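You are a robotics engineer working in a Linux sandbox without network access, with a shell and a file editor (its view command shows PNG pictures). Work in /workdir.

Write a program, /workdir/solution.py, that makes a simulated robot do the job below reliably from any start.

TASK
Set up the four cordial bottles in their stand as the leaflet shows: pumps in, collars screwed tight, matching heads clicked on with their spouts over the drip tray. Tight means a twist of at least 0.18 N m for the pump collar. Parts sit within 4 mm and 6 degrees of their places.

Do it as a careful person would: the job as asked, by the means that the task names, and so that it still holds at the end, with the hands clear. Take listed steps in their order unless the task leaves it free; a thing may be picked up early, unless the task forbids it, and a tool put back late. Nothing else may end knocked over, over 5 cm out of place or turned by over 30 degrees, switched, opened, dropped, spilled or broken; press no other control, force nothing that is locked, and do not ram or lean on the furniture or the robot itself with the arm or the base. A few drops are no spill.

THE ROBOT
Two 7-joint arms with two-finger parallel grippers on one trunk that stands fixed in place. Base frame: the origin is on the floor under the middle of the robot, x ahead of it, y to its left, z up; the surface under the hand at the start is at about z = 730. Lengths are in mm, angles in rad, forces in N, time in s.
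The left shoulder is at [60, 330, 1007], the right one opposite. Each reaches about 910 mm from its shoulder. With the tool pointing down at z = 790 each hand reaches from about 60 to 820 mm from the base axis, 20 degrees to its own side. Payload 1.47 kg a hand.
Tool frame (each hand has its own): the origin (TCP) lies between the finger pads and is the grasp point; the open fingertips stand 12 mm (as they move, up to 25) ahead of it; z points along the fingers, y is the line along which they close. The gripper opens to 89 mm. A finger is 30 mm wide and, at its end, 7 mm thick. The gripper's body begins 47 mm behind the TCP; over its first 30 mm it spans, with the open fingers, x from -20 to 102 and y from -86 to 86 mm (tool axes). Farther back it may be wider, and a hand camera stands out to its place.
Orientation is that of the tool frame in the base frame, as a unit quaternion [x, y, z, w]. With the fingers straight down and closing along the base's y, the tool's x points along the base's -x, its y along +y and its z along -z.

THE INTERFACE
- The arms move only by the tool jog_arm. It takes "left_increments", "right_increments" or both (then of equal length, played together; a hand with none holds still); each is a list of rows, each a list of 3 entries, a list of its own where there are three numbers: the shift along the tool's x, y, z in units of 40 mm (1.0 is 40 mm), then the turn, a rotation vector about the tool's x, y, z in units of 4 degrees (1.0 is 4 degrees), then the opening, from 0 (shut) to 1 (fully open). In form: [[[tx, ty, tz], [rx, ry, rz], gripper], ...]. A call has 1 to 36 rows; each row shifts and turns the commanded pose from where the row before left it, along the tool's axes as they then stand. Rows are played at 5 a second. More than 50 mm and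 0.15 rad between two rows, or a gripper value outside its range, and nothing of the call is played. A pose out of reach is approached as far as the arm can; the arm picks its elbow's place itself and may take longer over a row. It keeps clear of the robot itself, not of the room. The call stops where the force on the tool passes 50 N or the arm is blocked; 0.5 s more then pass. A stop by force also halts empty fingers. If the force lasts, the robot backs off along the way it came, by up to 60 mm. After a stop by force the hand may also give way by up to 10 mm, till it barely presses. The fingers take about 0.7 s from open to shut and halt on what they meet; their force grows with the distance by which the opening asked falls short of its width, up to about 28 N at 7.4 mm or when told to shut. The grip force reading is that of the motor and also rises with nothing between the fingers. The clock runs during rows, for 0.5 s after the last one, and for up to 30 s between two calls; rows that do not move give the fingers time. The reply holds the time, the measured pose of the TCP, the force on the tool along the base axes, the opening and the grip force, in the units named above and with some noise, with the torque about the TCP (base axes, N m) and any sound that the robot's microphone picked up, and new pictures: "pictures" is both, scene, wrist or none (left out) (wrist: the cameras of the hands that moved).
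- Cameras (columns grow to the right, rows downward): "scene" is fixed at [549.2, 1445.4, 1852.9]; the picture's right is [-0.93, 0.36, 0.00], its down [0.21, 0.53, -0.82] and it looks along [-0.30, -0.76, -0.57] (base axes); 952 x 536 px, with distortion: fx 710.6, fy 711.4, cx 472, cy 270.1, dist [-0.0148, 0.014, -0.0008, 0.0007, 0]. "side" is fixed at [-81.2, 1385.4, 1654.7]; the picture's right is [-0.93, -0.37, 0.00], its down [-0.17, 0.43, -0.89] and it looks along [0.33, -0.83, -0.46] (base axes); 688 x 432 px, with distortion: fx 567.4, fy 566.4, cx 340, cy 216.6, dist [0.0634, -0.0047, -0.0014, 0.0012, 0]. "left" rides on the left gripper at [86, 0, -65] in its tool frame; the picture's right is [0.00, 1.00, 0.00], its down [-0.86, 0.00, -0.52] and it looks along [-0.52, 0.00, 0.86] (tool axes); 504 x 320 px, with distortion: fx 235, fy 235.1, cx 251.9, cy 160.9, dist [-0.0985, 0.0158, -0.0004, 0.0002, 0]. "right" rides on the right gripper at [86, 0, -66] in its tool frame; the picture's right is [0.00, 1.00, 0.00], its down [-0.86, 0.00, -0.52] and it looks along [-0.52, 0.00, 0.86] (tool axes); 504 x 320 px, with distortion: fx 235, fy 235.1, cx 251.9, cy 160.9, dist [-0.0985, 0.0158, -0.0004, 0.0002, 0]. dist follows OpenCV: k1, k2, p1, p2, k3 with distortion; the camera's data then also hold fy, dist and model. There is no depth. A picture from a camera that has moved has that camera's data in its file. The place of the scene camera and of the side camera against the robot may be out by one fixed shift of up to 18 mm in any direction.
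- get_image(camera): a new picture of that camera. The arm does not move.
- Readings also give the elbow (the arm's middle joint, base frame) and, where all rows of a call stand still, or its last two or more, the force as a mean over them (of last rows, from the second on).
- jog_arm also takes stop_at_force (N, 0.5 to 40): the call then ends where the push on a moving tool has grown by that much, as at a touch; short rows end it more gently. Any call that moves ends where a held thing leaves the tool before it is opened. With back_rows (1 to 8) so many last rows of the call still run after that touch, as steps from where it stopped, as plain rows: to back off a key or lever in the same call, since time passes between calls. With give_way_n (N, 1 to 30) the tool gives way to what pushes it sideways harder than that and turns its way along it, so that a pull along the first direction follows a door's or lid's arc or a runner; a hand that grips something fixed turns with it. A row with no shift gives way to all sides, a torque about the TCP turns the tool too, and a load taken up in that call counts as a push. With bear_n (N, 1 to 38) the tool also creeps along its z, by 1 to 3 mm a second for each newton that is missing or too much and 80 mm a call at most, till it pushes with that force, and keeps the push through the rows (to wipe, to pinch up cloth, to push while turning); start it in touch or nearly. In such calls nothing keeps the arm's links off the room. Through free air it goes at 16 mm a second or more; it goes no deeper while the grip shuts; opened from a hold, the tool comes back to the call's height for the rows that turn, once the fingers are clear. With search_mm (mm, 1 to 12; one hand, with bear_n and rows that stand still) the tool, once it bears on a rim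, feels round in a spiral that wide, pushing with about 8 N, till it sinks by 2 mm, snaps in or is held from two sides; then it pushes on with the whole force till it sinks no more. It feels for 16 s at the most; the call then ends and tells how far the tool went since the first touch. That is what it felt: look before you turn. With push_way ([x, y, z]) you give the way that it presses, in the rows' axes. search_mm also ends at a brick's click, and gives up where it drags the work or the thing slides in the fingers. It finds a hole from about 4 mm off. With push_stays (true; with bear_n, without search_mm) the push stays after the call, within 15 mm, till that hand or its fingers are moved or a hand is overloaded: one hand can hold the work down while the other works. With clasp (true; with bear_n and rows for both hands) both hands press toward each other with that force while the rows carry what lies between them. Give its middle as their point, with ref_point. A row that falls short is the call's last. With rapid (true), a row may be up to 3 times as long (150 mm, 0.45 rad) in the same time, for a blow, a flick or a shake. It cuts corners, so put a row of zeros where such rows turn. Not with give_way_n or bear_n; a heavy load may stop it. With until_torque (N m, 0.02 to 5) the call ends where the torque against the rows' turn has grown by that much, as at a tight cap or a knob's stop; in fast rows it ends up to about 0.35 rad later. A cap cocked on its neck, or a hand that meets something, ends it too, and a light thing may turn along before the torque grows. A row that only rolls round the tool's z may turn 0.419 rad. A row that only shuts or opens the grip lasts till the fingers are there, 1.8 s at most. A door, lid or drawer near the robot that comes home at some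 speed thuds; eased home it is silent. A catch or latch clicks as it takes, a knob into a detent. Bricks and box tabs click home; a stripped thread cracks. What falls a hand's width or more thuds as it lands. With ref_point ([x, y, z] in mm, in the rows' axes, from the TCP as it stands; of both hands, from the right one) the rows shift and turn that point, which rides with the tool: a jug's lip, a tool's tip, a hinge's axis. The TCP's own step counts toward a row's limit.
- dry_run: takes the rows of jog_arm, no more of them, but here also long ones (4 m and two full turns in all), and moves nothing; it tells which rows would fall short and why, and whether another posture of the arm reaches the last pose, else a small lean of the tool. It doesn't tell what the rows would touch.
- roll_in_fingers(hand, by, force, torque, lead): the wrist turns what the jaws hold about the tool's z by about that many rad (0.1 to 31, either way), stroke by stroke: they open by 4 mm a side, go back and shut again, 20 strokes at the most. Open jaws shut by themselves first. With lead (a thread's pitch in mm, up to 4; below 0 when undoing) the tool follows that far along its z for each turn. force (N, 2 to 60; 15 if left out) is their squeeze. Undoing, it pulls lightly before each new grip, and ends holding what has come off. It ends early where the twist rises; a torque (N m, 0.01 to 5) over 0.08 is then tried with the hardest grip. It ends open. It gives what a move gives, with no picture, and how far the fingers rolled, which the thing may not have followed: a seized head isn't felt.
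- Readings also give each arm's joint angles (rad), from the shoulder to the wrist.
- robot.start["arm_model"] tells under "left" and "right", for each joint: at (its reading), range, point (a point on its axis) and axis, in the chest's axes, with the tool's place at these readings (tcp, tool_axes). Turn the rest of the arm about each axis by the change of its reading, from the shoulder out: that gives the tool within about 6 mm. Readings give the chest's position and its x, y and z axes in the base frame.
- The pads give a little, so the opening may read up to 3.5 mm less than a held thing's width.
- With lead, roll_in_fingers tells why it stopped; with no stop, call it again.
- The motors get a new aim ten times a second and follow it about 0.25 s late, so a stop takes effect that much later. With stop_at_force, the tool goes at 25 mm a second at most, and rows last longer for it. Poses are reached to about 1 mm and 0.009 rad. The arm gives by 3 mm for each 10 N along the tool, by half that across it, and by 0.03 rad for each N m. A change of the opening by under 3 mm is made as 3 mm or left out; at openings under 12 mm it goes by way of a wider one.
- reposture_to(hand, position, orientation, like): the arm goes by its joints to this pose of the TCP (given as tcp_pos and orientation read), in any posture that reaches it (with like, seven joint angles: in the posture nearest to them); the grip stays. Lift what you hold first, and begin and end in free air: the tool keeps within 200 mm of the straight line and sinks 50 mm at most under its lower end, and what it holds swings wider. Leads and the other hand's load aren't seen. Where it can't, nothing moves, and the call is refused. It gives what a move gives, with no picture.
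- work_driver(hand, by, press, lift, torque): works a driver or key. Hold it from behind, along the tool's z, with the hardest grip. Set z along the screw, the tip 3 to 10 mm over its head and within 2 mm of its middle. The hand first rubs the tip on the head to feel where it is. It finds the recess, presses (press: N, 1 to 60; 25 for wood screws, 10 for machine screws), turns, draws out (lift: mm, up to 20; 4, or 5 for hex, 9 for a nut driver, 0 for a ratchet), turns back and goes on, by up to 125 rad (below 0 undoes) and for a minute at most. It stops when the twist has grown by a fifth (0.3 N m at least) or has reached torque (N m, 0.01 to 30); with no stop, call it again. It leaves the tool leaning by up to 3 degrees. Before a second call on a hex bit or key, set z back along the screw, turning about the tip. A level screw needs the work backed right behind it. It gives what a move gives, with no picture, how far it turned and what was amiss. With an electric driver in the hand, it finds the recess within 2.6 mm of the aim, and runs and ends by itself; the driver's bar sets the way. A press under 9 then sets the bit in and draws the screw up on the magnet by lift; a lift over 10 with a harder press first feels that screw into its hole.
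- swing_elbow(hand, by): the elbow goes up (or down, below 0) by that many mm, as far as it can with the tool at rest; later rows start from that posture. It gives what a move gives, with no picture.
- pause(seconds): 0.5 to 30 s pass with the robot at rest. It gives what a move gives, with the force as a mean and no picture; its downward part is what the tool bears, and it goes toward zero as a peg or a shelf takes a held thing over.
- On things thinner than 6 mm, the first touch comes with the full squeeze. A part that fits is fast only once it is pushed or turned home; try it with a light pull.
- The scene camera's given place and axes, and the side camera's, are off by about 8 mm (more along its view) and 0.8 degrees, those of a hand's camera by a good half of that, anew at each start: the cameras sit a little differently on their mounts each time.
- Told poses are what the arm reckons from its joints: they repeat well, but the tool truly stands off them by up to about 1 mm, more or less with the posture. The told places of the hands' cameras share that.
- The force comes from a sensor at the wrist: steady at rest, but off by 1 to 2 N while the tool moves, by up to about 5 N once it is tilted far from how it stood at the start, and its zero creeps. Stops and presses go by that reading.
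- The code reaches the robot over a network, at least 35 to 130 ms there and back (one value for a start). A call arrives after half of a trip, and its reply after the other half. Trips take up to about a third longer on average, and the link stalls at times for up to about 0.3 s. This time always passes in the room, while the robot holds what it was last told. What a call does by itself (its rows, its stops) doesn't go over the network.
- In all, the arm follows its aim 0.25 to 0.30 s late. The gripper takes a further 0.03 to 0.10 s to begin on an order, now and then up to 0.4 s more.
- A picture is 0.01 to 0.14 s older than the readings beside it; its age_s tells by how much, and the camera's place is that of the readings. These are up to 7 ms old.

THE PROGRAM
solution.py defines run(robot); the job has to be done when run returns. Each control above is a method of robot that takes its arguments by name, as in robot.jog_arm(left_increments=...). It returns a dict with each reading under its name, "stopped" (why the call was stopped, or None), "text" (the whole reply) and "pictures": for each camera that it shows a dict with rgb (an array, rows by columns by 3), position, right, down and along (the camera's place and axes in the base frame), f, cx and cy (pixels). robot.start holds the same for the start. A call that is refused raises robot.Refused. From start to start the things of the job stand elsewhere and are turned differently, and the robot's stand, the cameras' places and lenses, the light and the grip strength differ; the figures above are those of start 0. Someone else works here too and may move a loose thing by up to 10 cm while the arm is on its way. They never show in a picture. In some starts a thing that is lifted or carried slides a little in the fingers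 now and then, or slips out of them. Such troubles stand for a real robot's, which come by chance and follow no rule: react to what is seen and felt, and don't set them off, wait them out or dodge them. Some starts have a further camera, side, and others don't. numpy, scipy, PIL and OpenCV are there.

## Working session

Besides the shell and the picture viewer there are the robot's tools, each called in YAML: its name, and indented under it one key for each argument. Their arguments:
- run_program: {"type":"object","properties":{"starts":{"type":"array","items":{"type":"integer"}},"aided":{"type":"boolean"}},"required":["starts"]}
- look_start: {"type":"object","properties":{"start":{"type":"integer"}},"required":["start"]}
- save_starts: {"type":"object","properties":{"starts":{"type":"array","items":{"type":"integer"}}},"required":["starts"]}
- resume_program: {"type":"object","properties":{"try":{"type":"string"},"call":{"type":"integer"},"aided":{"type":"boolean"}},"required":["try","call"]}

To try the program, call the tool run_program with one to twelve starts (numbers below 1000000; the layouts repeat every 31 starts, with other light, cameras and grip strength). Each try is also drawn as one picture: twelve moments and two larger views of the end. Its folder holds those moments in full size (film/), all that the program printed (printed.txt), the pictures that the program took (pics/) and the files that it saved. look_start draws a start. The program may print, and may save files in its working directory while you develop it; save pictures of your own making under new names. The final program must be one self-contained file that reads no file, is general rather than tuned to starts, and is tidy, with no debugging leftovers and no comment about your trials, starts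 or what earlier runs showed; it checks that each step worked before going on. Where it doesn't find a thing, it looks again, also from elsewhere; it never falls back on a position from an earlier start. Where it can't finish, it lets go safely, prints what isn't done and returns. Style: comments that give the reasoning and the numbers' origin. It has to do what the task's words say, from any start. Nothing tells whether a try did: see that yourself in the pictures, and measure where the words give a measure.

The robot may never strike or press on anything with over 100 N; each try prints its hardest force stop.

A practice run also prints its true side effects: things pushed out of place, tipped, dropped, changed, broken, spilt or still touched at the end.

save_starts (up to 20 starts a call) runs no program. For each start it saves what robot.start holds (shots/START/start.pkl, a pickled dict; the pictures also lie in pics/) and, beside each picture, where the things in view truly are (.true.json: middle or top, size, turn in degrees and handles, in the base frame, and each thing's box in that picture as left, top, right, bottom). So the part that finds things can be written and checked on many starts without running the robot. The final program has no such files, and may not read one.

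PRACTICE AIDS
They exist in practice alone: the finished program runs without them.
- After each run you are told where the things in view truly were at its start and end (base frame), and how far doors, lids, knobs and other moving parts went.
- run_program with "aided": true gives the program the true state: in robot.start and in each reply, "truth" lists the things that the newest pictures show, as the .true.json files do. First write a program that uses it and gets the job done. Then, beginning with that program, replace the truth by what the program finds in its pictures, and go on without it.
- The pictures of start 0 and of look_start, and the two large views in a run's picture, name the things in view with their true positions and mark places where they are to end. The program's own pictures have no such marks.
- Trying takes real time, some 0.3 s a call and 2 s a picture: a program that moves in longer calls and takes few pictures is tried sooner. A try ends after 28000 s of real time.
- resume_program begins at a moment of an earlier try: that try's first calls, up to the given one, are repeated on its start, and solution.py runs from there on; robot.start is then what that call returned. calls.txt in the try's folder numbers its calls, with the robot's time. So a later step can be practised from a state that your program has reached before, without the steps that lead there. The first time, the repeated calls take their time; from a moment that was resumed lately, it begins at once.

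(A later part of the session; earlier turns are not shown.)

```bash
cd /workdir; cat src/p2_vision.py
```

```text
class Thing:
    def __init__(self, name, shape, colour=None, pose=None):
        self.name, self.shape, self.colour, self.pose = name, shape, colour, pose
        self.base = None        # the thing that it sits in or on, if any
        self.lay = None         # the pose that it was last picked up from
        self.failed = []        # tool poses at which a grasp of it came to nothing
        self.missed_at = np.zeros(3)    # where a close look last failed to show it

    def at(self, pose):
        return Thing(self.name, self.shape, self.colour, pose)

    def nearness(self, eye, points, grow):
        local = apply(inv(self.pose), np.vstack([eye, points]))
        return self.shape.nearness(local[0], local[1:], grow)

    @property
    def middle(self):
        return apply(self.pose, (self.shape.low + self.shape.high)[None] / 2)[0]

    @property
    def lowest(self):
        return apply(self.pose, self.shape.points)[:, 2].min()

    @property
    def radius(self):
        return norm(self.shape.high - self.shape.low) / 2


# ---------------------------------------------------------------- pictures

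FOCAL, CANVAS = 235.0, np.array([568, 352])     # pinhole that holds a hand camera's picture
PINHOLE = np.array([[FOCAL, 0, CANVAS[0] / 2], [0, FOCAL, CANVAS[1] / 2], [0, 0, 1]])


def sample(image, pixels):
    if not pixels.size:
        return np.zeros(pixels.shape[:2] + image.shape[2:])
    return cv2.remap(image, pixels.astype(np.float32), None, cv2.INTER_LINEAR)


def ramp(value, zero, one):
    return np.clip((value - zero) / (one - zero), 0, 1)


class View:
    """A hand camera's picture, rid of lens distortion, with the camera's pose."""

    def __init__(self, picture, pose, blockers, gain=1.0):
        lens = np.array([[picture["f"], 0, picture["cx"]],
                         [0, picture.get("fy", picture["f"]), picture["cy"]], [0, 0, 1]])
        source = cv2.initUndistortRectifyMap(lens, np.array(picture.get("dist", np.zeros(5))),
                                             None, PINHOLE, CANVAS, cv2.CV_32FC2)[0]
        rgb = np.float32(picture["rgb"]) / 255
        self.rgb = cv2.remap(rgb, source, None, cv2.INTER_CUBIC, borderMode=cv2.BORDER_REPLICATE)
        self.pose, self.gain = pose, gain
        self.masks = {}
        # The palm can show in the lowest rows.
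        self.clear = sample(np.ones(rgb.shape[:2], np.uint8)[:-20], source)
        for thing in blockers:
            self.clear &= 1 - self.silhouette(thing)
        self.clear = cv2.erode(self.clear, np.ones((5, 5), np.uint8))

    @property
    def eye(self):
        return self.pose[:3, 3]

    def project(self, points):
        local = (points - self.eye) @ self.pose[:3, :3]
        return FOCAL * local[..., :2] / np.maximum(local[..., 2:], 1) + CANVAS / 2

    def ahead(self, points):
        """Those of the points that lie well in front of the camera."""
        return points[(points - self.eye) @ self.pose[:3, 2] > 0.2 * norm(points - self.eye) + 12]

    def silhouette(self, thing):
        image = np.zeros(CANVAS[::-1], np.uint8)
        for solid in thing.shape.solids:
            points = self.ahead(apply(thing.pose, solid.points))
            if len(points):
                hull = cv2.convexHull(np.int32(16 * self.project(points)))
                cv2.fillConvexPoly(image, hull, 1, shift=4)
        return image

    def depth(self, things):
        """The distance from the camera to the nearest of the things, for each pixel."""
        image = np.full(CANVAS[::-1], 1e4, np.float32)
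        for thing in things:
            rows, columns = np.nonzero(self.silhouette(thing))
            rays = np.c_[np.c_[columns, rows] - CANVAS / 2, np.full(len(rows), FOCAL)]
            near = thing.nearness(self.eye, apply(self.pose, rays / norm(rays)[:, None]), 1.0)
            image[rows, columns] = np.minimum(image[rows, columns], 1 / (near + 1e-4))
        return image

    def mask(self, colour):
        """How much each pixel looks like that colour, from 0 to 1."""
        if colour not in self.masks:
            self.masks[colour] = np.float32(colour_mask(self.rgb * self.gain, colour))
        return self.masks[colour]


def colour_mask(rgb, colour):
    """The limits lie between the colours as measured with the table's wood at WOOD:
    hue 3 red, 26 the stand, 35 the table, 47 yellow, 139 green, 181 teal."""
    rgb = np.float32(np.clip(cv2.GaussianBlur(rgb, None, 0.5), 0.01, None))
    hue, saturation, value = cv2.split(cv2.cvtColor(rgb, cv2.COLOR_RGB2HSV))

    def band(centre, half, fade):
        return ramp(abs(wrap(hue - centre)), half + fade, half) * ramp(value * saturation, 0.04, 0.09)

    # Grey things differ from their background only by degree, so these masks are slopes.
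    if colour == "black":
        return 1.6 * ramp(np.log(value), -0.3, -3.0) * ramp(value * saturation, 0.2, 0.07)
    if colour == "white":
        return ramp(np.log(rgb.min(2)), -1.3, -0.1) * ramp(saturation, 0.5, 0.2)
    if colour == "pale":        # white, also in shade or tinged by light from the wood
        return ramp(saturation - 0.1 * band(42, 12, 8), 0.26, 0.16) * ramp(value, 0.15, 0.25)
    if colour == "edge":
        step = cv2.morphologyEx(rgb, cv2.MORPH_GRADIENT, np.ones((3, 3), np.uint8))
        return ramp(norm(step), 0.05, 0.15) * cv2.dilate(ramp(saturation, 0.25, 0.15), None)
    if colour == "yellow":      # near the wood in hue, but far purer
        pure = ramp((rgb[..., 1] - rgb[..., 2]) / value, 0.42, 0.54) * band(50, 12, 5)
        return np.maximum(pure, band(56, 11, 4) * ramp(saturation, 0.25, 0.4))
    centre, half, fade, pale = {"red": (0, 10, 6, 0.25), "brown": (24, 5, 3, 0.25),
                                "green": (132, 24, 8, 0.15), "teal": (181, 14, 8, 0.15)}[colour]
    return band(centre, half, fade) * ramp(saturation, pale, pale + 0.2)


WOOD = np.array([0.68, 0.55, 0.36])


def white_balance(views):
    """Gains that bring the table's wood, the brighter and redder half of what the
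    views show at table height, to WOOD."""
    grid = np.stack(np.meshgrid(np.arange(380, 720, 8), np.arange(-550, 600, 8), TABLE), -1)[:, :, 0]
    rgb = np.vstack([sample(v.rgb, v.project(grid))[sample(v.clear, v.project(grid)) > 0]
                     for v in views])
    rgb = rgb[rgb[:, 1] > np.percentile(rgb[:, 1], 30)]
    redness = rgb[:, 0] / (rgb[:, 2] + 0.01)
    return WOOD / np.median(rgb[redness > np.median(redness)], axis=0)


def outline(thing, view, others=()):
    """Points 2 px apart on a thing's visible edges, with their normals in the
    picture, and whether they are on its border against the background."""
    points, normals = [np.zeros((0, 3))], [np.zeros((0, 2))]
    lines = [*thing.shape.lines, *(thing.shape.fine if norm(thing.middle - view.eye) < 200 else ())]
    for corners, solid in [(solid.points, True) for solid in thing.shape.solids] + [(line, False) for line in lines]:
        corners = view.ahead(apply(thing.pose, corners))
        if len(corners) < 4:
            continue
        pixels = view.project(corners)
        order = cv2.convexHull(np.float32(pixels), returnPoints=False)[:, 0] if solid \
            else np.arange(len(corners))
        order = np.r_[order, order[0]]
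        sides = np.diff(pixels[order], axis=0)
        length = np.r_[0, np.cumsum(norm(sides) + 1e-6)]
        along = np.arange(0, length[-1], 2.0)
        points.append(np.stack([np.interp(along, length, c) for c in corners[order].T], 1))
        normals.append(sides[np.searchsorted(length, along, "right") - 1, ::-1] * (1, -1))
    points, normals = np.vstack(points), np.vstack(normals)
    normals /= norm(normals)[:, None] + 1e-9

    seen = sample(view.clear, view.project(points)[None])[0] > 0
    seen &= thing.nearness(view.eye, points, -0.15) < 1
    for other in others:
        if other is not thing and in_front(other, thing, view):
            seen &= other.nearness(view.eye, points, 1.0) < 1.02
    points, normals = points[seen], normals[seen]
    beside = points + normals @ view.pose[:3, :2].T * 1.5 / FOCAL * norm(points - view.eye)[:, None]
    return points, normals, thing.nearness(view.eye, beside, 0) == 0


def in_front(other, thing, view):
    ray, offset = thing.middle - view.eye, other.middle - view.eye
    part = np.clip(offset @ ray / (ray @ ray), 0, 1)
    return norm(offset - part * ray) < other.radius + part * thing.radius


# ---------------------------------------------------------------- fitting

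class Edges:
    """Edge strength in a picture along the normals through a thing's outline."""

    def __init__(self, thing, view, others, reach, by_colour=False):
        self.view = view
        points, normals, border = outline(thing, view, others)
        glare = thing.shape is COLLAR and norm(thing.middle - view.eye) < 260   # as bright as the mat
        pale = by_colour and thing.shape is PUMP                                # it hardly differs from grey
        by_colour = by_colour and not glare and thing.colour not in ("edge", "white")
        keep = border if by_colour else np.ones(len(points), bool)
        self.points, self.normals, self.start = points[keep], normals[keep], view.project(points[keep])
        self.offsets = np.arange(-reach - 1, reach + 1.1, 0.5)
        if not keep.any():
            return
        taps = np.arange(-reach - 1.5, reach + 1.6, 0.5)
        pixels = self.start[:, None] + taps[:, None] * self.normals[:, None]
        tangents = self.normals[:, None, ::-1] * (0.7, -0.7)
        image = view.mask(thing.colour) if by_colour else view.rgb
        values = sum(sample(image, pixels + k * tangents) for k in (-1, 0, 1)) / 3
        fall = values[:, :-2] - values[:, 2:]
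        self.strength = 0.2 * np.maximum(fall, 0) if by_colour else norm(fall)
        before, here, after = self.strength[:, :-2], self.strength[:, 1:-1], self.strength[:, 2:]
        peak = (here > before) & (here >= after)
        self.peaks = self.offsets[1:-1] + peak * 0.25 * (after - before) \
            / np.maximum(2 * here - before - after, 1e-6)
        # Grain makes steps of up to 0.02 a pixel; from 0.06 on, an edge is plain.
        self.trust = peak * here ** 2 / (here ** 2 + 0.04 ** 2)
        self.appeal = peak * here ** 0.7
        if pale:
            self.trust *= sample(view.mask("pale"), pixels[:, 2:-2] - 2 * self.normals[:, None])

    def moved(self, motion):
        return ((self.view.project(apply(motion, self.points)) - self.start) * self.normals).sum(-1)

    def match(self, motion, spread):
        """For each point, the way to the likeliest edge, and a weight for it."""
        miss = self.peaks - self.moved(motion)[:, None]
        best = (self.appeal * np.exp(-0.5 * (miss / (1.5 * spread)) ** 2)).argmax(1)
        chosen = np.arange(len(best)), best
        return miss[chosen], self.trust[chosen] / (1 + (miss[chosen] / spread) ** 2)


def fit(sights, frame, sigma, others=(), reach=8):
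    """The motion that brings things onto the edges in pictures. `sights` pairs views
    with things at their expected poses, which they may leave together by about `sigma`
    along and about the axes of `frame`. The search narrows from `reach` pixels: first to
    the border of a thing's colour, which is hard to mistake, then to the sharp edges."""
    nudges = np.array([0.05] * 3 + [5e-4] * 3)
    step, prior = np.zeros(6), np.diag(1 / np.square(np.maximum(sigma, 1e-5)))
    first = sights[0][1][0]
    if first.shape in (PUMP, COLLAR):       # their turn about their own axis can't be seen
        prior[3:, 3:] += 1e8 * np.outer(*[first.pose[:3, 2] @ frame[:3, :3]] * 2)

    def motion(step):
        return frame @ from_step(step) @ inv(frame)

    for pixels in (r for r in (30, 20, 13, 8, 4, 2, 1.2) if r <= reach):
        start, edges = motion(step), []
        for view, things in sights:
            moved = [thing.at(start @ thing.pose) for thing in things]
            edges += [Edges(thing, view, [*others, *moved], pixels, pixels > 2) for thing in moved]
        edges = [e for e in edges if len(e.points)]
        for spread in pixels * np.array([0.8, 0.6, 0.45, 0.35]) if edges else ():
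            motions = np.array([motion(step + d) for d in np.vstack([np.zeros(6), np.diag(nudges)])]) @ inv(start)
            moved = np.hstack([e.moved(motions) for e in edges])
            slope = (moved[1:] - moved[0]) / nudges[:, None]
            miss, weight = np.hstack([e.match(motions[0], spread) for e in edges])
            weight /= max(spread, 1) ** 2
            step += np.linalg.solve(slope * weight @ slope.T + prior, slope * weight @ miss - prior @ step)
    return motion(step)


def fitted(thing, views, frame, sigma, others=(), reach=8):
    return thing.at(fit([(view, [thing]) for view in views], frame, sigma, others, reach) @ thing.pose)


def matched(things, views, others, by_colour=False):
    """The share of the outline of one or more things that lies on edges, or on their colours'
    borders. A match on one side only, as along a mat's edge, is discounted, and twenty
    points count as missed, so that a mere glimpse proves little."""
    total, count = 0.0, 20
    for thing, view in itertools.product(np.atleast_1d(things), views):
        edges = Edges(thing, view, others, 2, by_colour)
        if len(edges.points):
            weight = edges.match(np.eye(4), 1.3 if by_colour else 0.8)[1]
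            total += max(weight.sum() - norm((weight - weight.mean()) @ edges.normals), 0)
            count += len(weight)
    return total / count


def agreement(things, views, others):
    """From 0 to 1, how well both edges and colours bear out that the things are there."""
    return np.sqrt(matched(things, views, others) * matched(things, views, others, True))


def spun(part, views, span=180):
    """A fit loses a head's thin spout if that is 10 degrees off. So where the colour shows
    the spout in another direction, this gives the head's pose turned that way, in a list."""
    if part.shape is not HEAD:
        return []
    yaws, votes = np.arange(-span, span, 2), 0
    poses = np.array([part.pose @ turn("z", yaw) for yaw in yaws])
    for view, (aside, weight) in itertools.product(views, ((0, 2), (-7, -1), (7, -1))):
        pixels = view.project(apply(poses, np.linspace((aside, -26, 19), (aside, -50, 18.3), 9)))
        votes += weight * (sample(view.mask(part.colour), pixels) * sample(view.clear, pixels)).sum(1)
    return [poses[np.argmax(votes)]] if abs(yaws[np.argmax(votes)]) > 4 else []


def wrong_end(collar, views):
    """Whether a collar really lies end for end. The outline is the same both ways, but the light steps
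    all round the 16 mm hole in its top, or, by over 0.17 more in its logarithm, round the 29 mm mouth."""
    rings = np.array([ring(radius, 0) for radius in (6.4, 10, 12.4, 16)])
    votes = 0.0
    for view in views:
        eye, steps = apply(inv(collar.pose), view.eye[None])[0], []
        for centre in itertools.product((-1.3, 0, 1.3), (-1.3, 0, 1.3), [COLLAR.high[2] * (eye[2] > 0)]):
            pixels = view.project(apply(collar.pose, rings + centre))
            light = np.log(sample(view.rgb, pixels).clip(0).sum(2) + 0.05)
            steps.append(np.percentile(abs(light[1::2] - light[::2]), 35, axis=1))
        hole, mouth = np.max(steps, 0)
        if abs(eye[2]) > 0.4 * norm(eye) and sample(view.clear, pixels).mean() > 0.8:
            votes += np.sign(eye[2]) * (mouth - hole - 0.17)
    return votes > 0


def levelled(part):
    """The part turned into the nearest plain rest, and by how many degrees it is tipped from that."""
    upward = max((rest[2, :3] for rest, _ in RESTS[part.shape]), key=lambda up: up @ part.pose[2, :3])
    level = Rotation.align_vectors([UP], [part.pose[:3, :3] @ upward])[0].as_rotvec()
    return part.at(from_step(np.r_[part.middle, level]) @ shift(*-part.middle) @ part.pose), np.degrees(norm(level))


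def settle(part, views, others, reach=8):
    """Fit a part that lies about. It may be tipped from a mat's edge down to the table, which
    makes 11 degrees or more; a fit within 7 degrees of a plain rest is levelled. Pictures
    tell height poorly, so it is only used to choose between the table and a mat."""
    for pixels in (reach, 2):
        part = fitted(part, views, shift(*part.middle), (15, 15, 3, 0.15, 0.15, 0.3), others, pixels)
    level, tipped = levelled(part)
    part = level if tipped < 7 else part
    if part.lowest < MAT + 4:
        part.pose = raised(part.pose, (MAT if part is level and part.lowest > TABLE + 3 else TABLE) - part.lowest)
    return fitted(part, views, shift(*part.middle), (15, 15, 0, 0, 0, 0.3), others, min(reach, 4))


# ---------------------------------------------------------------- searching

CELL = 4.0
GRID = np.stack(np.meshgrid(np.arange(180, 1140, CELL), np.arange(-760, 800, CELL), indexing="ij"), -1)


@functools.lru_cache(None)
def probes(shape, number):
    """Points in a resting shape and points beside it, as seen from above."""
    rest = RESTS[shape][number][0]
    if shape is RACK:           # grey on grey: known by the edges of its bar alone
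        edge = np.array([(x, y, 130) for x in range(-130, 131, 10) for y in (-15, 15)]
                        + [(x, y, 130) for x in (-130, 130) for y in range(-12, 13, 3)])
        return apply(rest, edge), apply(rest, np.vstack([edge * (1.07, 1.6, 1), edge * (0.93, 0.4, 1)]))
    if shape is LEAFLET:        # only its margin is plain white
        margin = np.array([(x, 0, -150) for x in range(-200, 201, 16)]
                          + [(x, 0, z) for x in (-207, 207) for z in range(-140, 0, 14)])
        return [apply(rest @ LEAFLET_LEAN @ shift(z=156), margin * scale) for scale in (1, 1.08)]
    # The stand's tray is not brown, and a pump's thin tube hardly shows.
    solids = {STAND: shape.solids[:1], PUMP: shape.solids[2 - number:]}.get(shape, shape.solids)
    thing, random = Thing("", Shape(solids), pose=rest), np.random.default_rng(0)
    inner = apply(rest, np.vstack([random.dirichlet(np.full(len(s.points), 2 / len(s.points)),
                                                    48 // len(solids)) @ s.points for s in solids]))
    angle = 2.4 * np.arange(len(inner))

    def walked_out(grow):
        points = inner.copy()
        for _ in range(450):
            within = thing.nearness(1e5 * UP, points, grow) > 0
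            points[within, :2] += np.c_[np.cos(angle), np.sin(angle)][within]
        return points

    return np.vstack([inner, walked_out(-1.9)]), walked_out(6)


def search(thing, riders, views, others, wanted, lift):
    """Likely poses for things of this look on the table, or `lift` above it. The pictures
    vote on a grid for the colour, and each way of resting is swept over the votes at all
    turns. Bottles that ride on the thing hide much of it, so their colours count too."""
    depths = [np.where(view.clear, view.depth(others), 0) for view in views]

    @functools.lru_cache(None)
    def votes(colour, z):
        points = np.float32(np.insert(GRID, 2, z, -1))
        total, count = 0, 0.5   # half a vote against, so that barely seen places lose
        for view, depth in zip(views, depths):
            pixels = view.project(points)
            seen = sample(depth, pixels) > norm(points - view.eye) - 6
            total, count = total + seen * sample(view.mask(colour), pixels), count + seen
        return (np.pad(np.float32(total / count), 75),
                np.pad(np.float32((total + 0.25) / count) ** 2, 75, constant_values=1))

    def mean_vote(points, layer, colour=thing.colour):
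        return sum(votes(colour, int(z * CELL))[layer][75 + i:75 + i + len(GRID), 75 + j:75 + j + GRID.shape[1]]
                   for i, j, z in np.int32(np.round(points / CELL))) / len(points)

    for number, (rest, span) in enumerate(RESTS[thing.shape]):
        inner, outer = probes(thing.shape, number)
        middle = inner[:, :2].mean(0)
        peaks = []
        for yaw in np.arange(0, span, np.degrees(2 * CELL / norm(inner[:, :2] - middle).max())):
            spin = turn("z", yaw) @ shift(*-middle, lift)
            score = mean_vote(apply(spin, inner), 0) - np.sqrt(mean_vote(apply(spin, outer), 1))
            for bottle in (rider for rider in riders if rider.shape is BOTTLE):
                points = apply(spin @ rest @ inv(thing.pose) @ bottle.pose, ring(20, 100)[::4])
                score += mean_vote(points, 0, bottle.colour) / 2
            for _ in range(wanted + 2):
                i, j = np.unravel_index(score.argmax(), score.shape)
                peaks.append((score[i, j], shift(*GRID[i, j]) @ spin))
                cv2.circle(score, (j, i), 6, -9, -1)
        tried = []
        for _, place in sorted(peaks, key=lambda peak: -peak[0]):
            points = apply(place, inner)
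            if len(tried) < wanted + 3 and all(norm(points - p).mean() > 25 for p in tried):
                tried.append(points)
                yield place @ rest


def calibrate(views, widths, mount):
    """The camera's true pose on the hand, from how it sees the fingers. It is off the
    told one by some 4 mm and 0.3 degrees along and about each axis."""
    fingers = [[Thing("fingers", Shape(finger_solids(w)), "black", np.eye(4))] for w in widths]
    return inv(fit(list(zip(views, fingers)), mount, [4] * 3 + [0.005] * 3, reach=30)) @ mount


def true_up(views, things, mount):
    """The fingers fix the camera's direction only roughly. Things of known height, seen
    from opposite sides, correct it. The views are changed to suit."""
    tools = [view.pose @ inv(mount) for view in views]
    for view in views:
        view.pose = mount
    sights = [(view, [thing.at(inv(tool) @ thing.pose) for thing in things]) for view, tool in zip(views, tools)]
    mount = inv(fit(sights, shift(z=10), (0, 0, 0, 0.005, 0.005, 0.005), reach=4)) @ mount
    for view, tool in zip(views, tools):
        view.pose = tool @ mount
    return mount
```

```bash
cd /workdir && sed -n 1,300p src/p3_arm.py
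```

```text
# ---------------------------------------------------------------- the arms

OPEN, EMPTY = 89.0, 3.0     # the full opening, and less than the thinnest part's width
TOUCH = 6                   # N; the reading is off by up to 2 while the arm moves
STRIDE = 20                 # the longest row, which makes 100 mm a second


class Mishap(Exception):
    """A step did not go as expected. After a new look round it can be tried again."""


class Refusal(Mishap):
    """The robot would not make a move."""


def unsteady(joints):
    """From 0 to 1. With the wrist straight, two of its joints turn about one line and the arm can sway."""
    return ramp(abs(joints[..., 5]), 0.35, 0.15)


class Arm:
    def __init__(self, robot, readings, side):
        self.robot, self.readings, self.side = robot, readings, side
        model = robot.start["arm_model"][side]
        chest = shift(*readings["chest position"])
        chest[:3, :3] = np.transpose(readings["chest axes"])
        self.zero, self.limits = np.array(model["at"]), np.array(model["range"])
        self.pivots = apply(chest, np.array(model["point"]))
        self.axes = model["axis"] / norm(model["axis"])[:, None] @ chest[:3, :3].T
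        self.tool = chest @ shift(*model["tcp"])
        self.tool[:3, :3] @= Rotation.from_matrix(np.transpose(model["tool_axes"])).as_matrix()
        self.opening = OPEN                 # as last asked for
        self.load = self.grasp = None       # the held thing, and how it was taken
        self.hold = None                    # its pose in the tool frame
        self.mount = self.gain = None       # the camera's pose there, and its white balance

    @property
    def pose(self):
        pose = shift(*self.read("tcp_pos"))
        pose[:3, :3] = Rotation.from_quat(self.read("orientation")).as_matrix()
        return pose

    @property
    def width(self):
        return float(self.read("gripper_width"))

    def read(self, name):
        return np.array(self.readings[f"{self.side}_{name}"])

    def call(self, control, **arguments):
        try:
            reply = getattr(self.robot, control)(**arguments)
        except self.robot.Refused as refusal:
            raise Refusal(f"the {self.side} arm refused a move: {refusal}") from refusal
        self.readings.update(reply)
        if self.load and (self.width < EMPTY or "left the tool" in (reply["stopped"] or "")):
            lost, self.load.pose, self.load = self.load.name, None, None
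            raise Mishap(f"the {lost} has slipped out of the fingers")
        if self.load:
            self.load.pose = self.pose @ self.hold
        return reply

    def play(self, poses, **options):
        """One row for the step from each of the poses to the next."""
        steps = [to_step(inv(a) @ b) for a, b in itertools.pairwise(poses)]
        rows = [[(step[:3] / 40).tolist(), (np.degrees(step[3:]) / 4).tolist(), self.opening / OPEN]
                for step in steps]
        return self.call("jog_arm", **{f"{self.side}_increments": rows}, **options)

    def jog(self, pose, pace=0.1, **options):
        """A straight line, turning by `pace` rad a row at most. It is reckoned from the measured
        pose, so a move that goes on the way the last one went also takes out the joints' slack."""
        move = to_step(inv(self.pose) @ pose)
        count = int(max(norm(move[:3]) / STRIDE, norm(move[3:]) / pace)) + 1
        return self.play([from_step(share * move) for share in np.linspace(0, 1, count + 1)], **options)

    def carry(self, joints):
        """Go the way of a swing at a fraction of its speed, since a part that slips out keeps that speed."""
        def way(count):
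            return self.forward(np.linspace(self.read("joint angles"), joints, count + 1))[0]

        paces = [to_step(inv(a @ point) @ b @ point).reshape(2, 3) / ((STRIDE,), (0.12,))
                 for a, b in itertools.pairwise(way(10)) for point in (self.hold, np.eye(4))]
        poses = way(int(10 * norm(paces).max()) + 1)
        for first in range(0, len(poses) - 1, 36):
            if reason := self.play(poses[first:first + 37])["stopped"]:
                raise Mishap(f"the {self.side} arm was stopped on its way: {reason}")

    def grip(self, opening):
        self.opening = min(float(opening), OPEN)
        self.jog(self.pose)

    def swing(self, pose, joints, splits=3):
        """Go by the joints. Where the robot refuses a swing, its two halves are
        tried, and at the last a short piece is jogged."""
        try:
            reply = self.call("reposture_to", hand=self.side, position=pose[:3, 3].tolist(),
                              orientation=Rotation.from_matrix(pose[:3, :3]).as_quat().tolist(),
                              like=joints.tolist()) if splits >= 0 else self.jog(pose)
        except Refusal:
            if splits < 0:
                raise
            middle = (self.read("joint angles") + joints) / 2
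            self.swing(self.forward(middle[None])[0][0], middle, splits - 1)
            return self.swing(pose, joints, splits - 1)
        if reply["stopped"]:
            raise Mishap(f"the {self.side} arm was stopped on its way: {reply['stopped']}")

    def snapshot(self):
        """A picture, and the hand as it stood then."""
        return self.jog(self.pose, pictures="wrist")["pictures"][self.side], self.hand()

    def hand(self):
        return Thing("hand", hand_shape(round(self.width)), pose=self.pose)

    def forward(self, joints):
        """For rows of joint angles the tool's pose, and each joint's point and axis."""
        pose, pivots, axes = np.tile(np.eye(4), (len(joints), 1, 1)), [], []
        for angle, pivot, axis in zip((joints - self.zero).T[..., None, None], self.pivots, self.axes):
            pivots.append(apply(pose, pivot[None])[:, 0])
            axes.append(pose[:, :3, :3] @ axis)
            twist = np.zeros((4, 4))
            twist[:3] = np.c_[np.cross(np.eye(3), axis), np.cross(pivot, axis)]
            pose = pose @ (np.eye(4) + np.sin(angle) * twist + (1 - np.cos(angle)) * (twist @ twist))
        return pose @ self.tool, np.stack(pivots, 1), np.stack(axes, 1)

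    def forearm(self, joints):
        """The middles of balls of radius 55 that hold the arm from the elbow to the hand. It bulges
        outward along the axes of the elbow and the wrist; the right arm is the left one's mirror image."""
        tool, pivots, axes = self.forward(joints)
        axes = axes if self.side == "left" else -axes
        elbow = np.array([(0, 0), (45, 0)]) @ axes[:, 3:5]
        wrist = np.array([(0, 0), (0, 42), (40, 45), (80, 42),
                          (120, 22), (160, 0), (205, 0), (250, 10)]) @ axes[:, 4:6]
        return np.hstack([pivots[:, 3:4] + elbow, pivots[:, 5:6] + wrist, pivots[:, 6:],
                          apply(tool, np.array([(0, 0, -200), (0, 0, -245)]))])

    def solve(self, poses, margin=1.0):
        """Joint angles for the poses, and which are in reach with a margin for corrections.
        The third joint stays at zero: that keeps the elbow high and away from the trunk."""
        poses = np.array(poses)
        joints = np.tile([0, 0.1, 0, 1.5, 0, 1.2, 0.0], (len(poses), 1))
        wanted = poses[:, :3, 3] - 200 * poses[:, :3, 2] - self.pivots[0]
        now = self.forward(joints[:1])[0][0, :3, 3] - self.pivots[0]
        joints[:, 0] = (np.arctan2(wanted[:, 1], wanted[:, 0]) - np.arctan2(now[1], now[0])) * self.axes[0, 2]
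        free = [0, 1, 3, 4, 5]
        for _ in range(16):
            tool, pivots, axes = self.forward(joints)
            slope = np.dstack([np.cross(axes, tool[:, None, :3, 3] - pivots) / 300,
                               np.cross(axes, tool[:, None, :3, 2])])[:, free]
            miss = np.hstack([(poses - tool)[:, :3, 3] / 300, (poses - tool)[:, :3, 2]])
            step = np.linalg.solve(slope @ np.swapaxes(slope, 1, 2) + 1e-3 * np.eye(5), slope @ miss[..., None])
            joints[:, free] += np.clip(step[..., 0], -0.3, 0.3)
        joints[:, 6] = np.arctan2((np.cross(tool[:, :3, 0], poses[:, :3, 0]) * axes[:, 6]).sum(1),
                                  (tool[:, :3, 0] * poses[:, :3, 0]).sum(1))
        stretch = norm(pivots[:, 5] - pivots[:, 0])
        slack = norm(pivots[:, 3] - pivots[:, 0]) + norm(pivots[:, 5] - pivots[:, 3]) - stretch
        spare = np.minimum(joints - self.limits[:, 0], self.limits[:, 1] - joints).min(1)
        # Neither at a joint's end, nor stretched out straight, nor folded against the robot.
        return joints, (norm(miss) < 1e-3) & (spare > 0.15 * margin) & (slack > 8 * margin) \
            & (stretch > 215 + 15 * margin) & (pivots[:, 5, 0] > 170 + 20 * margin)


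# ---------------------------------------------------------------- the scene

COLOURS = ("teal", "green", "red", "yellow")    # the leaflet's order: mint, lime, cherry, lemon
# Things agree with their pictures by 0.35 to 0.7, in glare or shadow by 0.25. The best
# look-alike on the whole table stays under 0.25, the best at a given place under 0.15.
SEEN, FAINT, THERE = 0.28, 0.22, 0.19


def tool_at(x, y, z, yaw, lean=0.0):
    """A tool pose; with a lean above zero the fingers point away from the camera's side."""
    return shift(x, y, z) @ turn("z", yaw) @ turn("y", -lean) @ DOWN


# Poses above everything on the table that show all of it in reach, from three sides.
LOOKOUTS = {"left": [(400, 120, 1080, 0, -10), (500, 230, 1070, 270), (480, 200, 1080, 90),
                     (400, 420, 1090, 345, -10)],
            "right": [(480, -130, 1060, 270), (480, -180, 1060, 90), (480, -450, 1050, 90),
                      (540, -330, 1050, 30, -10), (400, -420, 1070, 15, -12)]}


class Scene:
    """What is known of the table, and moving and looking about in it."""

    def __init__(self, robot):
        readings = dict(robot.start)
        self.arms = [Arm(robot, readings, side) for side in ("left", "right")]
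        self.stand, self.rack = Thing("stand", STAND, "brown"), Thing("pump rack", RACK, "edge")
        self.bottles = {c: Thing(f"{c} bottle", BOTTLE, c) for c in COLOURS}
        self.pumps = [Thing("pump", PUMP, "white") for _ in COLOURS]
        self.collars = [Thing("collar", COLLAR, "black") for _ in COLOURS]
        self.heads = {c: Thing(f"{c} head", HEAD, c) for c in COLOURS}
        self.leaflet = Thing("leaflet", LEAFLET, "white")
        self.things = [self.stand, self.rack, self.leaflet,
                       *self.bottles.values(), *self.pumps, *self.heads.values(), *self.collars]

    def other_arm(self, arm):
        return self.arms[arm is self.arms[0]]

    def holder(self, thing):
        return next((arm for arm in self.arms if arm.load is thing), None)

    def known(self, *but):
        return [thing for thing in self.things if thing.pose is not None and thing not in but]

    def riders(self, thing):
        return [rider for rider in self.known() if rider.base is thing]

    def move(self, thing, pose):
        """Note a thing's new pose; what sits on it goes along."""
        for rider in self.riders(thing):
            rider.pose = pose @ inv(thing.pose) @ rider.pose
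        thing.pose = pose

    # ---- keeping clear

    def obstacles(self, arm):
        return self.known(arm.load) + [self.other_arm(arm).hand()]

    @staticmethod
    def gaps(points, obstacles, far=40.0):
        """For each row of points, its least distance to the obstacles, up to `far`."""
        flat = points.reshape(-1, 3)
        least, low, high = np.full(len(flat), far), flat.min(0) - far, flat.max(0) + far
        for thing in obstacles:
            corners = apply(thing.pose, thing.shape.points)
            if (corners.min(0) < high).all() and (corners.max(0) > low).all():
                local = apply(inv(thing.pose), flat)
                near = ((local > thing.shape.low - far) & (local < thing.shape.high + far)).all(1)
                least[near] = np.minimum(least[near], thing.shape.gap(local[near]))
        return least.reshape(points.shape[:-1]).min(-1)

    def clearance(self, arm, joints, width, obstacles, floor=MAT):
        """The room round the hand and the forearm in these postures. The floor's height is known well,
        so the fingertips may come closer to it. Far to the side of the things there may be a wall."""
        hand, forearm = apply(arm.forward(joints)[0], hand_shape(round(width)).skin), arm.forearm(joints)
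        sides = [-350, 350] + [thing.middle[1] for thing in self.known()]
        return np.min([self.gaps(hand, obstacles), 4 * (hand[..., 2].min(1) - floor - 2),
                       self.gaps(forearm, obstacles, 95.0) - 55, forearm[..., 2].min(1) - MAT - 55,
                       forearm[..., 1].min(1) - min(sides) + 150, max(sides) + 150 - forearm[..., 1].max(1)], 0)

    def room(self, arm, joints):
        """The room round the arm as it is now, and round its load."""
        obstacles = self.obstacles(arm)
        room = self.clearance(arm, joints, arm.width, obstacles)
        if arm.load:
            load = apply(arm.forward(joints)[0] @ arm.hold, arm.load.shape.skin)
            room = np.min([room, self.gaps(load, obstacles), load[..., 2].min(1) - MAT], 0)
        return room

    @staticmethod
    def hidden(point, eyes, obstacles):
        return np.max([thing.nearness(point, eyes, 3) for thing in obstacles], 0) > 1

    def peril(self, points):
        """How bad it would be to lose a load with these points. It tumbles about as far as it falls or is tall.
        The table's edge is some 290 before the rack, and from the rack on a hand finds little room."""
        height, inside = points[..., 2].min(-1) - TABLE, points[..., 0].mean(-1) - self.rack.pose[0, 3] + 290
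        tumble = np.maximum(height, 1.2 * np.ptp(points[..., 2], axis=-1)).clip(80, 180)
        return ramp(height, 70, 200) + 6 * ramp(inside / tumble, 1, -0.3) + 2 * ramp(inside, 200, 290)

    def route(self, arm, target, cramped):
        """Postures to swing through, if any. Swings keep a berth, except near the two ends. An empty
        hand keeps high, above things that may have been moved; a load is kept low and over the table."""
        poses, berth = [target], 22 if arm.load and not cramped else 15
        if arm.load:
            climb = arm.load.at(target @ arm.hold).lowest - arm.load.lowest
            poses += [shift(*share * (arm.pose - target)[:2, 3]) @ shift(x, 0, z) @ target
                      for share in (0.1, 0.4, 0.7) for x in (-110, 0, 110) for z in (0, 12 - climb)]
        for end in (arm.pose, target):
            inward = (arm.pivots[0] - end[:3, 3]) * (1, 1, 0)
            poses += [raised(raised(end, back, inward / norm(inward)), rise) for back in (0, 60, 130)
                      for rise in np.unique(np.clip(1100 - end[2, 3], 0, (60, 100, 130, 170, 220)))]
            if cramped:
                poses += [raised(end, far, -end[:3, 2]) for far in (30, 80)]
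                poses += [shift(*aside) @ end for far, rise in ((30, 30), (70, 10), (70, 70))
                          for aside in ring(far, rise)[::4]]
        joints, reached = arm.solve(poses, 0.3)
        if not reached[0]:
            raise Mishap(f"a pose is out of the {arm.side} arm's reach")
        nodes = np.vstack([arm.read("joint angles"), joints[reached]])
        load = apply(arm.hold, arm.load.shape.points[::20]) if arm.load else np.zeros((0, 3))
        marks = np.vstack([load, hand_shape(round(arm.width)).points[::40]])

        def trail(a, b, count):
            return apply(arm.forward(np.linspace(nodes[a], nodes[b], count))[0], marks)

        def cost(a, b):
            points = trail(a, b, 9)
            steps = np.diff(points, axis=0)
            if arm.load:
                risk, run = self.peril(points[:, :len(load)]), steps[:, :len(load)]
            else:
                risk, run = ramp(points[..., 2].min(1), 930, 860), steps[..., :2]
            return 40 + 30 * abs(nodes[a] - nodes[b]).max() + norm(steps).mean(1).sum() \
                + 1.5 * norm(run).mean(1) @ (risk[1:] + risk[:-1])
```

```bash
cd /workdir && sed -n 300,570p src/p3_arm.py
```

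```text
                + 1.5 * norm(run).mean(1) @ (risk[1:] + risk[:-1])

        def free(a, b):
            length = norm(np.diff(trail(a, b, 9), axis=0)).max(1).sum()
            gone = np.linspace(0, length, int(length / 12) + 3)
            needed = np.minimum(berth, np.minimum(spare[a] + 0.1 * gone, spare[b] + 0.1 * gone[::-1]))
            return (self.room(arm, np.linspace(nodes[a], nodes[b], len(gone))) > needed).all()

        spare = np.r_[np.minimum(self.room(arm, nodes[:2]) - 3, 6), np.full(len(nodes), 7 if cramped else berth)]
        queue, closed = [(0.0, [0])], set()
        while queue:
            spent, path = heapq.heappop(queue)
            if path[-1] in closed or len(path) > 1 and not free(*path[-2:]):
                continue
            if path[-1] == 1:
                return list(nodes[path])
            closed.add(path[-1])
            for node in set(range(len(nodes))) - closed:
                heapq.heappush(queue, (spent + cost(path[-1], node), path + [node]))
        return []

    def travel(self, arm, target):
        """On a wide swing the robot may choose another posture than the one that was checked.
        So the swings are cut short, and the way is planned anew if that happens all the same."""
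        for _ in range(4):
            path = self.route(arm, target, False) or self.route(arm, target, True)
            if not path:
                break
            steps = np.vstack([np.linspace(a, b, int(abs(a - b)[1:6].max() / 0.8) + 2)[1:]
                               for a, b in itertools.pairwise(path)])
            for pose, joints in zip([*arm.forward(steps)[0][:-1], target], steps):
                if arm.load:
                    arm.carry(joints)       # the swing then only puts the elbow right
                arm.swing(pose, joints)
                if pose is target:
                    return
                if abs(arm.read("joint angles") - joints).max() > 0.5:
                    break
        arm.jog(raised(arm.pose, 30), stop_at_force=TOUCH)      # higher up it may find one next time
        raise Mishap(f"the {arm.side} arm has no free way")

    def park(self, arm):
        """Wait at the last lookout, on the arm's own side."""
        home = tool_at(*LOOKOUTS[arm.side][-1])
        if norm(arm.pose[:3, 3] - home[:3, 3]) > 10:
            self.travel(arm, home)

    # ---- looking

    def view(self, arm, pressed=False):
        """A new view. What the hand holds is checked in it, and then masked out."""
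        picture, hand = arm.snapshot()
        view = View(picture, hand.pose @ arm.mount, [hand], arm.gain)
        if arm.load:
            self.check_hold(arm, view, pressed)
            view = View(picture, view.pose, [hand, arm.load], arm.gain)
        return view

    def check_hold(self, arm, view, pressed):
        """Between flat pads a part mostly stays as it is. It may also slide, mostly down or out, and
        swivel, above all once `pressed` on something. The less likely the change, the clearer the
        picture has to be. Level edges count as much as upright ones, since only they show a slide."""
        part, (ahead, across, out) = arm.load, arm.pose[:3, :3].T
        frame, others = part.pose @ arm.grasp.frame, self.obstacles(arm)
        cases = [(doubt, (1, 0.2, 0, 0, 0, 0.02), pose)
                 for doubt, pose in zip((0, 0.05), (part.pose, *spun(part, [view], 40)))]
        slides = [(0, far * way) for far in np.arange(3, 8 + part.radius / 3, 2.5)
                  for way in [out] + [across[2] * across - UP] * int(out[2] > -0.99)]
        slides += [(0.006 * far, -far * out) for far in (3, 6, 9)]
        slides += [(0.01 * abs(far), far * ahead) for far in (3, -3, 6, -6)]
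        cases += [(0.035 + doubt, (0.7, 0.2, 0.7, 0, 0, 0.02), shift(*by) @ part.pose) for doubt, by in slides]
        swivels = [(0.22, 0, angle) for angle in (-36, -24, -12, 12, 24, 36)]
        swivels += [(0.15, far, angle) for far in (0, -5) for angle in (0, -12, 12) if pressed]
        cases += [(doubt, (2, 0.2, 2, 0, 0.1, 0.1), raised(frame, far, out) @ turn("y", angle) @ inv(arm.grasp.frame))
                  for doubt, far, angle in swivels]
        best, score = part, 0.24
        for doubt, sigma, pose in cases:
            guess = fitted(part.at(pose), [view], frame, sigma, others, 4 * max(sigma[0], 1))
            edges = Edges(guess, view, others, 2)
            if len(ways := edges.normals ** 2):
                if (merit := np.mean(edges.match(np.eye(4), 0.8)[1] @ ways / (ways.sum(0) + 10)) - doubt) > score:
                    best, score = guess, merit
        dev_hold(arm, view, part, best, others)  #DEV
        part.pose, arm.hold = best.pose, inv(arm.pose) @ best.pose

    def look_at(self, arm, point, like, apart, pressed):
        """A view of a point of the things `apart`, with the hand turned as nearly as it can be like
        the given pose. The stand may have been moved, so a small part stays above all that is in it."""
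        turns = [shift(*-like[:3, 3]) @ like]
        turns += [tool_at(0, 0, 0, yaw, lean) for yaw in range(0, 360, 30) for lean in (0, -30)]
        options = list(itertools.product(turns, range(140, 400, 30)))
        poses = np.array([shift(*point) @ turned_by @ shift(*-(arm.mount @ (0, -0.2 * far, far, 1))[:3])
                          for turned_by, far in options])
        joints, reached = arm.solve(poses)
        eyes = (poses @ arm.mount)[:, :3, 3]
        cost = np.array([far + 100 * norm(to_step(inv(like) @ turned_by)[3:]) for turned_by, far in options])
        cost += 300 * (self.hidden(point, eyes, self.known(arm.load, *apart)) | (eyes[:, 2] < point[2] + 100))
        load = apply(poses @ arm.hold, arm.load.shape.points)
        below = [] if arm.load.shape is BOTTLE else self.riders(self.stand)
        floor = max([TABLE + POCKET_RIM + 24] + [2 * thing.middle[2] - thing.lowest + 3 for thing in below])
        cost += np.where(load[..., 2].min(1) < floor, 350, 50 * self.peril(load)) + 150 * unsteady(joints)
        cost[~reached | (self.room(arm, joints) < 15)] = np.inf
        if cost.min() == np.inf:
            raise Mishap(f"the {arm.side} hand finds no place to look from")
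        self.travel(arm, poses[cost.argmin()])
        return self.view(arm, pressed)

    def tour(self, arm):
        """Views from the arm's lookouts. The first tour also calibrates the camera,
        for which the fingers are shown at several openings."""
        shots, widths = [], []
        for lookout, opening in zip(LOOKOUTS[arm.side], (20, 50, OPEN, OPEN, OPEN)):
            self.travel(arm, tool_at(*lookout))
            if not arm.load:
                arm.grip(opening)
            picture, hand = arm.snapshot()
            shots.append((picture, [hand, arm.load.at(arm.load.pose)] if arm.load else [hand]))
            widths.append(arm.width)

        def views():
            return [View(picture, near[0].pose @ arm.mount, near, arm.gain) for picture, near in shots]

        if arm.mount is None:
            camera = shift(*picture["position"])
            camera[:3, :3] = Rotation.from_matrix(
                np.transpose([picture[axis] for axis in ("right", "down", "along")])).as_matrix()
            arm.mount = inv(hand.pose) @ camera
            arm.gain = white_balance(views())
            arm.mount = calibrate([View(shot[0], arm.mount, [], arm.gain) for shot in shots], widths, arm.mount)
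        return views()

    def look_further(self, views):
        """Views from four more places, chosen to show what the things have hidden of the table."""
        points = np.insert(GRID[15:160:6, 35:-40:6], 2, MAT + 10, -1).reshape(-1, 3)

        def shown(camera, points):      # in the picture, ahead of the fingers and not far off
            x, y, z = apply(inv(camera), points).T
            return (abs(x) < 0.9 * z) & (-0.6 * z < y) & (y < 0) & (z < 520) \
                & ~self.hidden(camera[:3, 3], points, self.known())

        count, more = np.sum([shown(view.pose, points) for view in views], 0), []
        points, count = points[count < 2], count[count < 2]
        for arm in self.arms:
            poses = np.array([tool_at(x, arm.pivots[0, 1] + y, 1040, yaw, -10) for x in (380, 520, 660)
                              for y in (-200, 0, 200) for yaw in range(0, 360, 60)])
            joints, reached = arm.solve(poses)
            poses = poses[reached & (self.room(arm, joints) > 30)]
            shows = np.array([shown(pose @ arm.mount, points) for pose in poses])
            for _ in range(min(len(poses), 2)):
                best = np.argmax(shows @ 0.3 ** count * np.random.uniform(0.5, 1, len(poses)))  # anew each time
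                count += shows[best]
                self.travel(arm, poses[best])
                more.append(self.view(arm))
            self.park(arm)
        return more

    def survey(self):
        """Look over the whole table, check each thing's place and search for the missing."""
        first = self.stand.pose is None
        self.park(self.arms[1])
        tours = {arm: self.tour(arm) for arm in self.arms}
        views = sum(tours.values(), [])
        for things in [self.things[:2], self.things[:2], self.things] if first else []:
            self.take_stock(things, views)
            for arm, tour in tours.items() if self.known(self.leaflet) else ():
                arm.mount = true_up(tour, self.known(self.leaflet), arm.mount)
        self.take_stock(self.things, views)
        if len(self.known()) < len(self.things):
            views += self.look_further(views)
            self.take_stock(self.things, views, FAINT)      # a close look comes before any grasp
        return views

    def take_stock(self, things, views, least=SEEN):
        self.check_places(things, views)
        for thing in things:
            if thing.pose is None:
                self.find(thing, views, least)

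    def check_places(self, things, views):
        for thing in things:
            loose = thing.base is not self.stand and not self.holder(thing)
            if thing.pose is not None and loose and not self.refit(thing, views, close=False):
                if len(RESTS[thing.shape]) > 1:
                    thing.pose = thing.base = None
                elif not self.find(thing, views) and thing is self.stand:
                    raise Mishap("the stand is not to be seen")

    def appraise(self, thing, start, views, close):
        """Fit a thing and what sits on it, from the pose `start` on; gives (agreement, pose).
        Close views come from one side only, so they must be clear to change how a part lies."""
        riders = self.riders(thing)
        others = self.known(thing, *riders, *(arm.load for arm in self.arms))

        def group(pose):
            return [thing.at(pose)] + [rider.at(pose @ inv(thing.pose) @ rider.pose) for rider in riders]

        def slid(sigma, reach, pose=start):
            sights = [(view, group(pose)) for view in views]
            return fit(sights, shift(*thing.at(pose).middle), sigma, others, reach) @ pose

        def judged(measure, pose):
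            moved = group(pose)
            return measure(moved, views, others + moved)

        if thing.base:      # it has a mm or two of play
            cases = [(doubt, slid((1.5, 1.5, 0, 0, 0, 0.03), 4, pose))
                     for doubt, pose in zip((0, 0.06), (start, *spun(thing, views)))]
        elif len(RESTS[thing.shape]) == 1:      # a wide search can slip along a thing whose ends don't show
            cases = [(doubt, slid((10, 10, 0, 0, 0, 0.1), reach)) for doubt, reach in ((0, 2), (0.02, 8), (0.06, 20))]
        else:               # close up, glare can bleach out a colour
            cases = [(doubt, slid((15, 15, 0, 0, 0, 0.3), reach)) for doubt, reach in ((0, 8), (0.03, 2)) if close]
            settled = settle(thing.at(start), views, others)
            cases.append((0.1, settled.pose))
            if start is thing.pose and max(judged(matched, pose) for _, pose in cases) < 0.5:
                # A shadow may have drawn the fit aside, so it is also begun from all round.
                cases += [(0.14, settle(thing.at(shift(*aside) @ start), views, others, 8 if close else 2).pose)
                          for aside in ring(5, 0)[::5]]
            level, tipped = levelled(settled)
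            if tipped > 1:
                cases += [(0.12, slid((15, 15, 0, 0, 0, 0.3), 8, raised(level.pose, z - level.lowest)))
                          for z in (TABLE, MAT)]
            if thing.shape is COLLAR:       # a mat's edge tips it by 20 degrees at most
                cases = [(doubt + 0.12 * (levelled(thing.at(pose))[1] > 22), pose) for doubt, pose in cases]
        _, pose = max(cases, key=lambda case: len(cases) > 1 and judged(matched, case[1]) - case[0])
        if close: dev_fit("refit", thing, thing.at(pose), judged(agreement, pose), views, others)  #DEV
        # From afar, the edge of a mat or of the tray can pass for a lying pump.
        return judged(agreement, pose) - 0.1 * (thing.shape is PUMP and not thing.base and not close), pose

    def refit(self, thing, views, close=True):
        """Correct a thing's pose, if the views bear out that it is about there."""
        score, pose = self.appraise(thing, thing.pose, views, close)
        if close and thing.shape is COLLAR and not thing.base and wrong_end(thing.at(pose), views):
            score, pose = self.appraise(thing, pose @ shift(z=COLLAR.high[2]) @ turn("y", 180), views, close)
        if there := score > (THERE if close else SEEN):
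            self.move(thing, pose)
        return there

    def find(self, thing, views, least=SEEN):
        """Search the rack, then the table and, for what may have fallen, the stand."""
        riders = self.riders(thing)
        others = self.known(thing, *riders)
        twins = [other.middle for other in others if other.shape is thing.shape]
        leaflet = [other for other in others if other is self.leaflet]

        def new(middle):        # neither a twin that is known already, nor a piece of the leaflet
            return all(norm(middle - twin) > 22 for twin in twins) and self.gaps(middle[None], leaflet) > 8

        def best(found):
            return max(((score, pose) for score, pose in found if new(thing.at(pose).middle)),
                       key=lambda item: item[0], default=(0, shift()))

        score, pose = best([])
        if thing.shape is PUMP and self.rack.pose is not None:
            slots = [thing.at(self.rack.pose @ shift(x, 0, 8)) for x in SLOT_X]
            if (found := best((agreement(slot, views, others), slot.pose) for slot in slots))[0] > SEEN:
                (score, pose), thing.base = found, self.rack
        wanted = 4 if thing.shape is COLLAR else 1
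        for lifts in ([0], [TRAY - 3, POCKET_RIM - 3]) if len(RESTS[thing.shape]) > 1 else ([0],):
            if score <= SEEN:
                starts = [start for lift in lifts for start in search(thing, riders, views, others, wanted, lift)]
                score, pose = best([(score, pose)] + [self.appraise(thing, start, views, False) for start in starts])
        if score > least:
            self.move(thing, pose)
        return score > least
```

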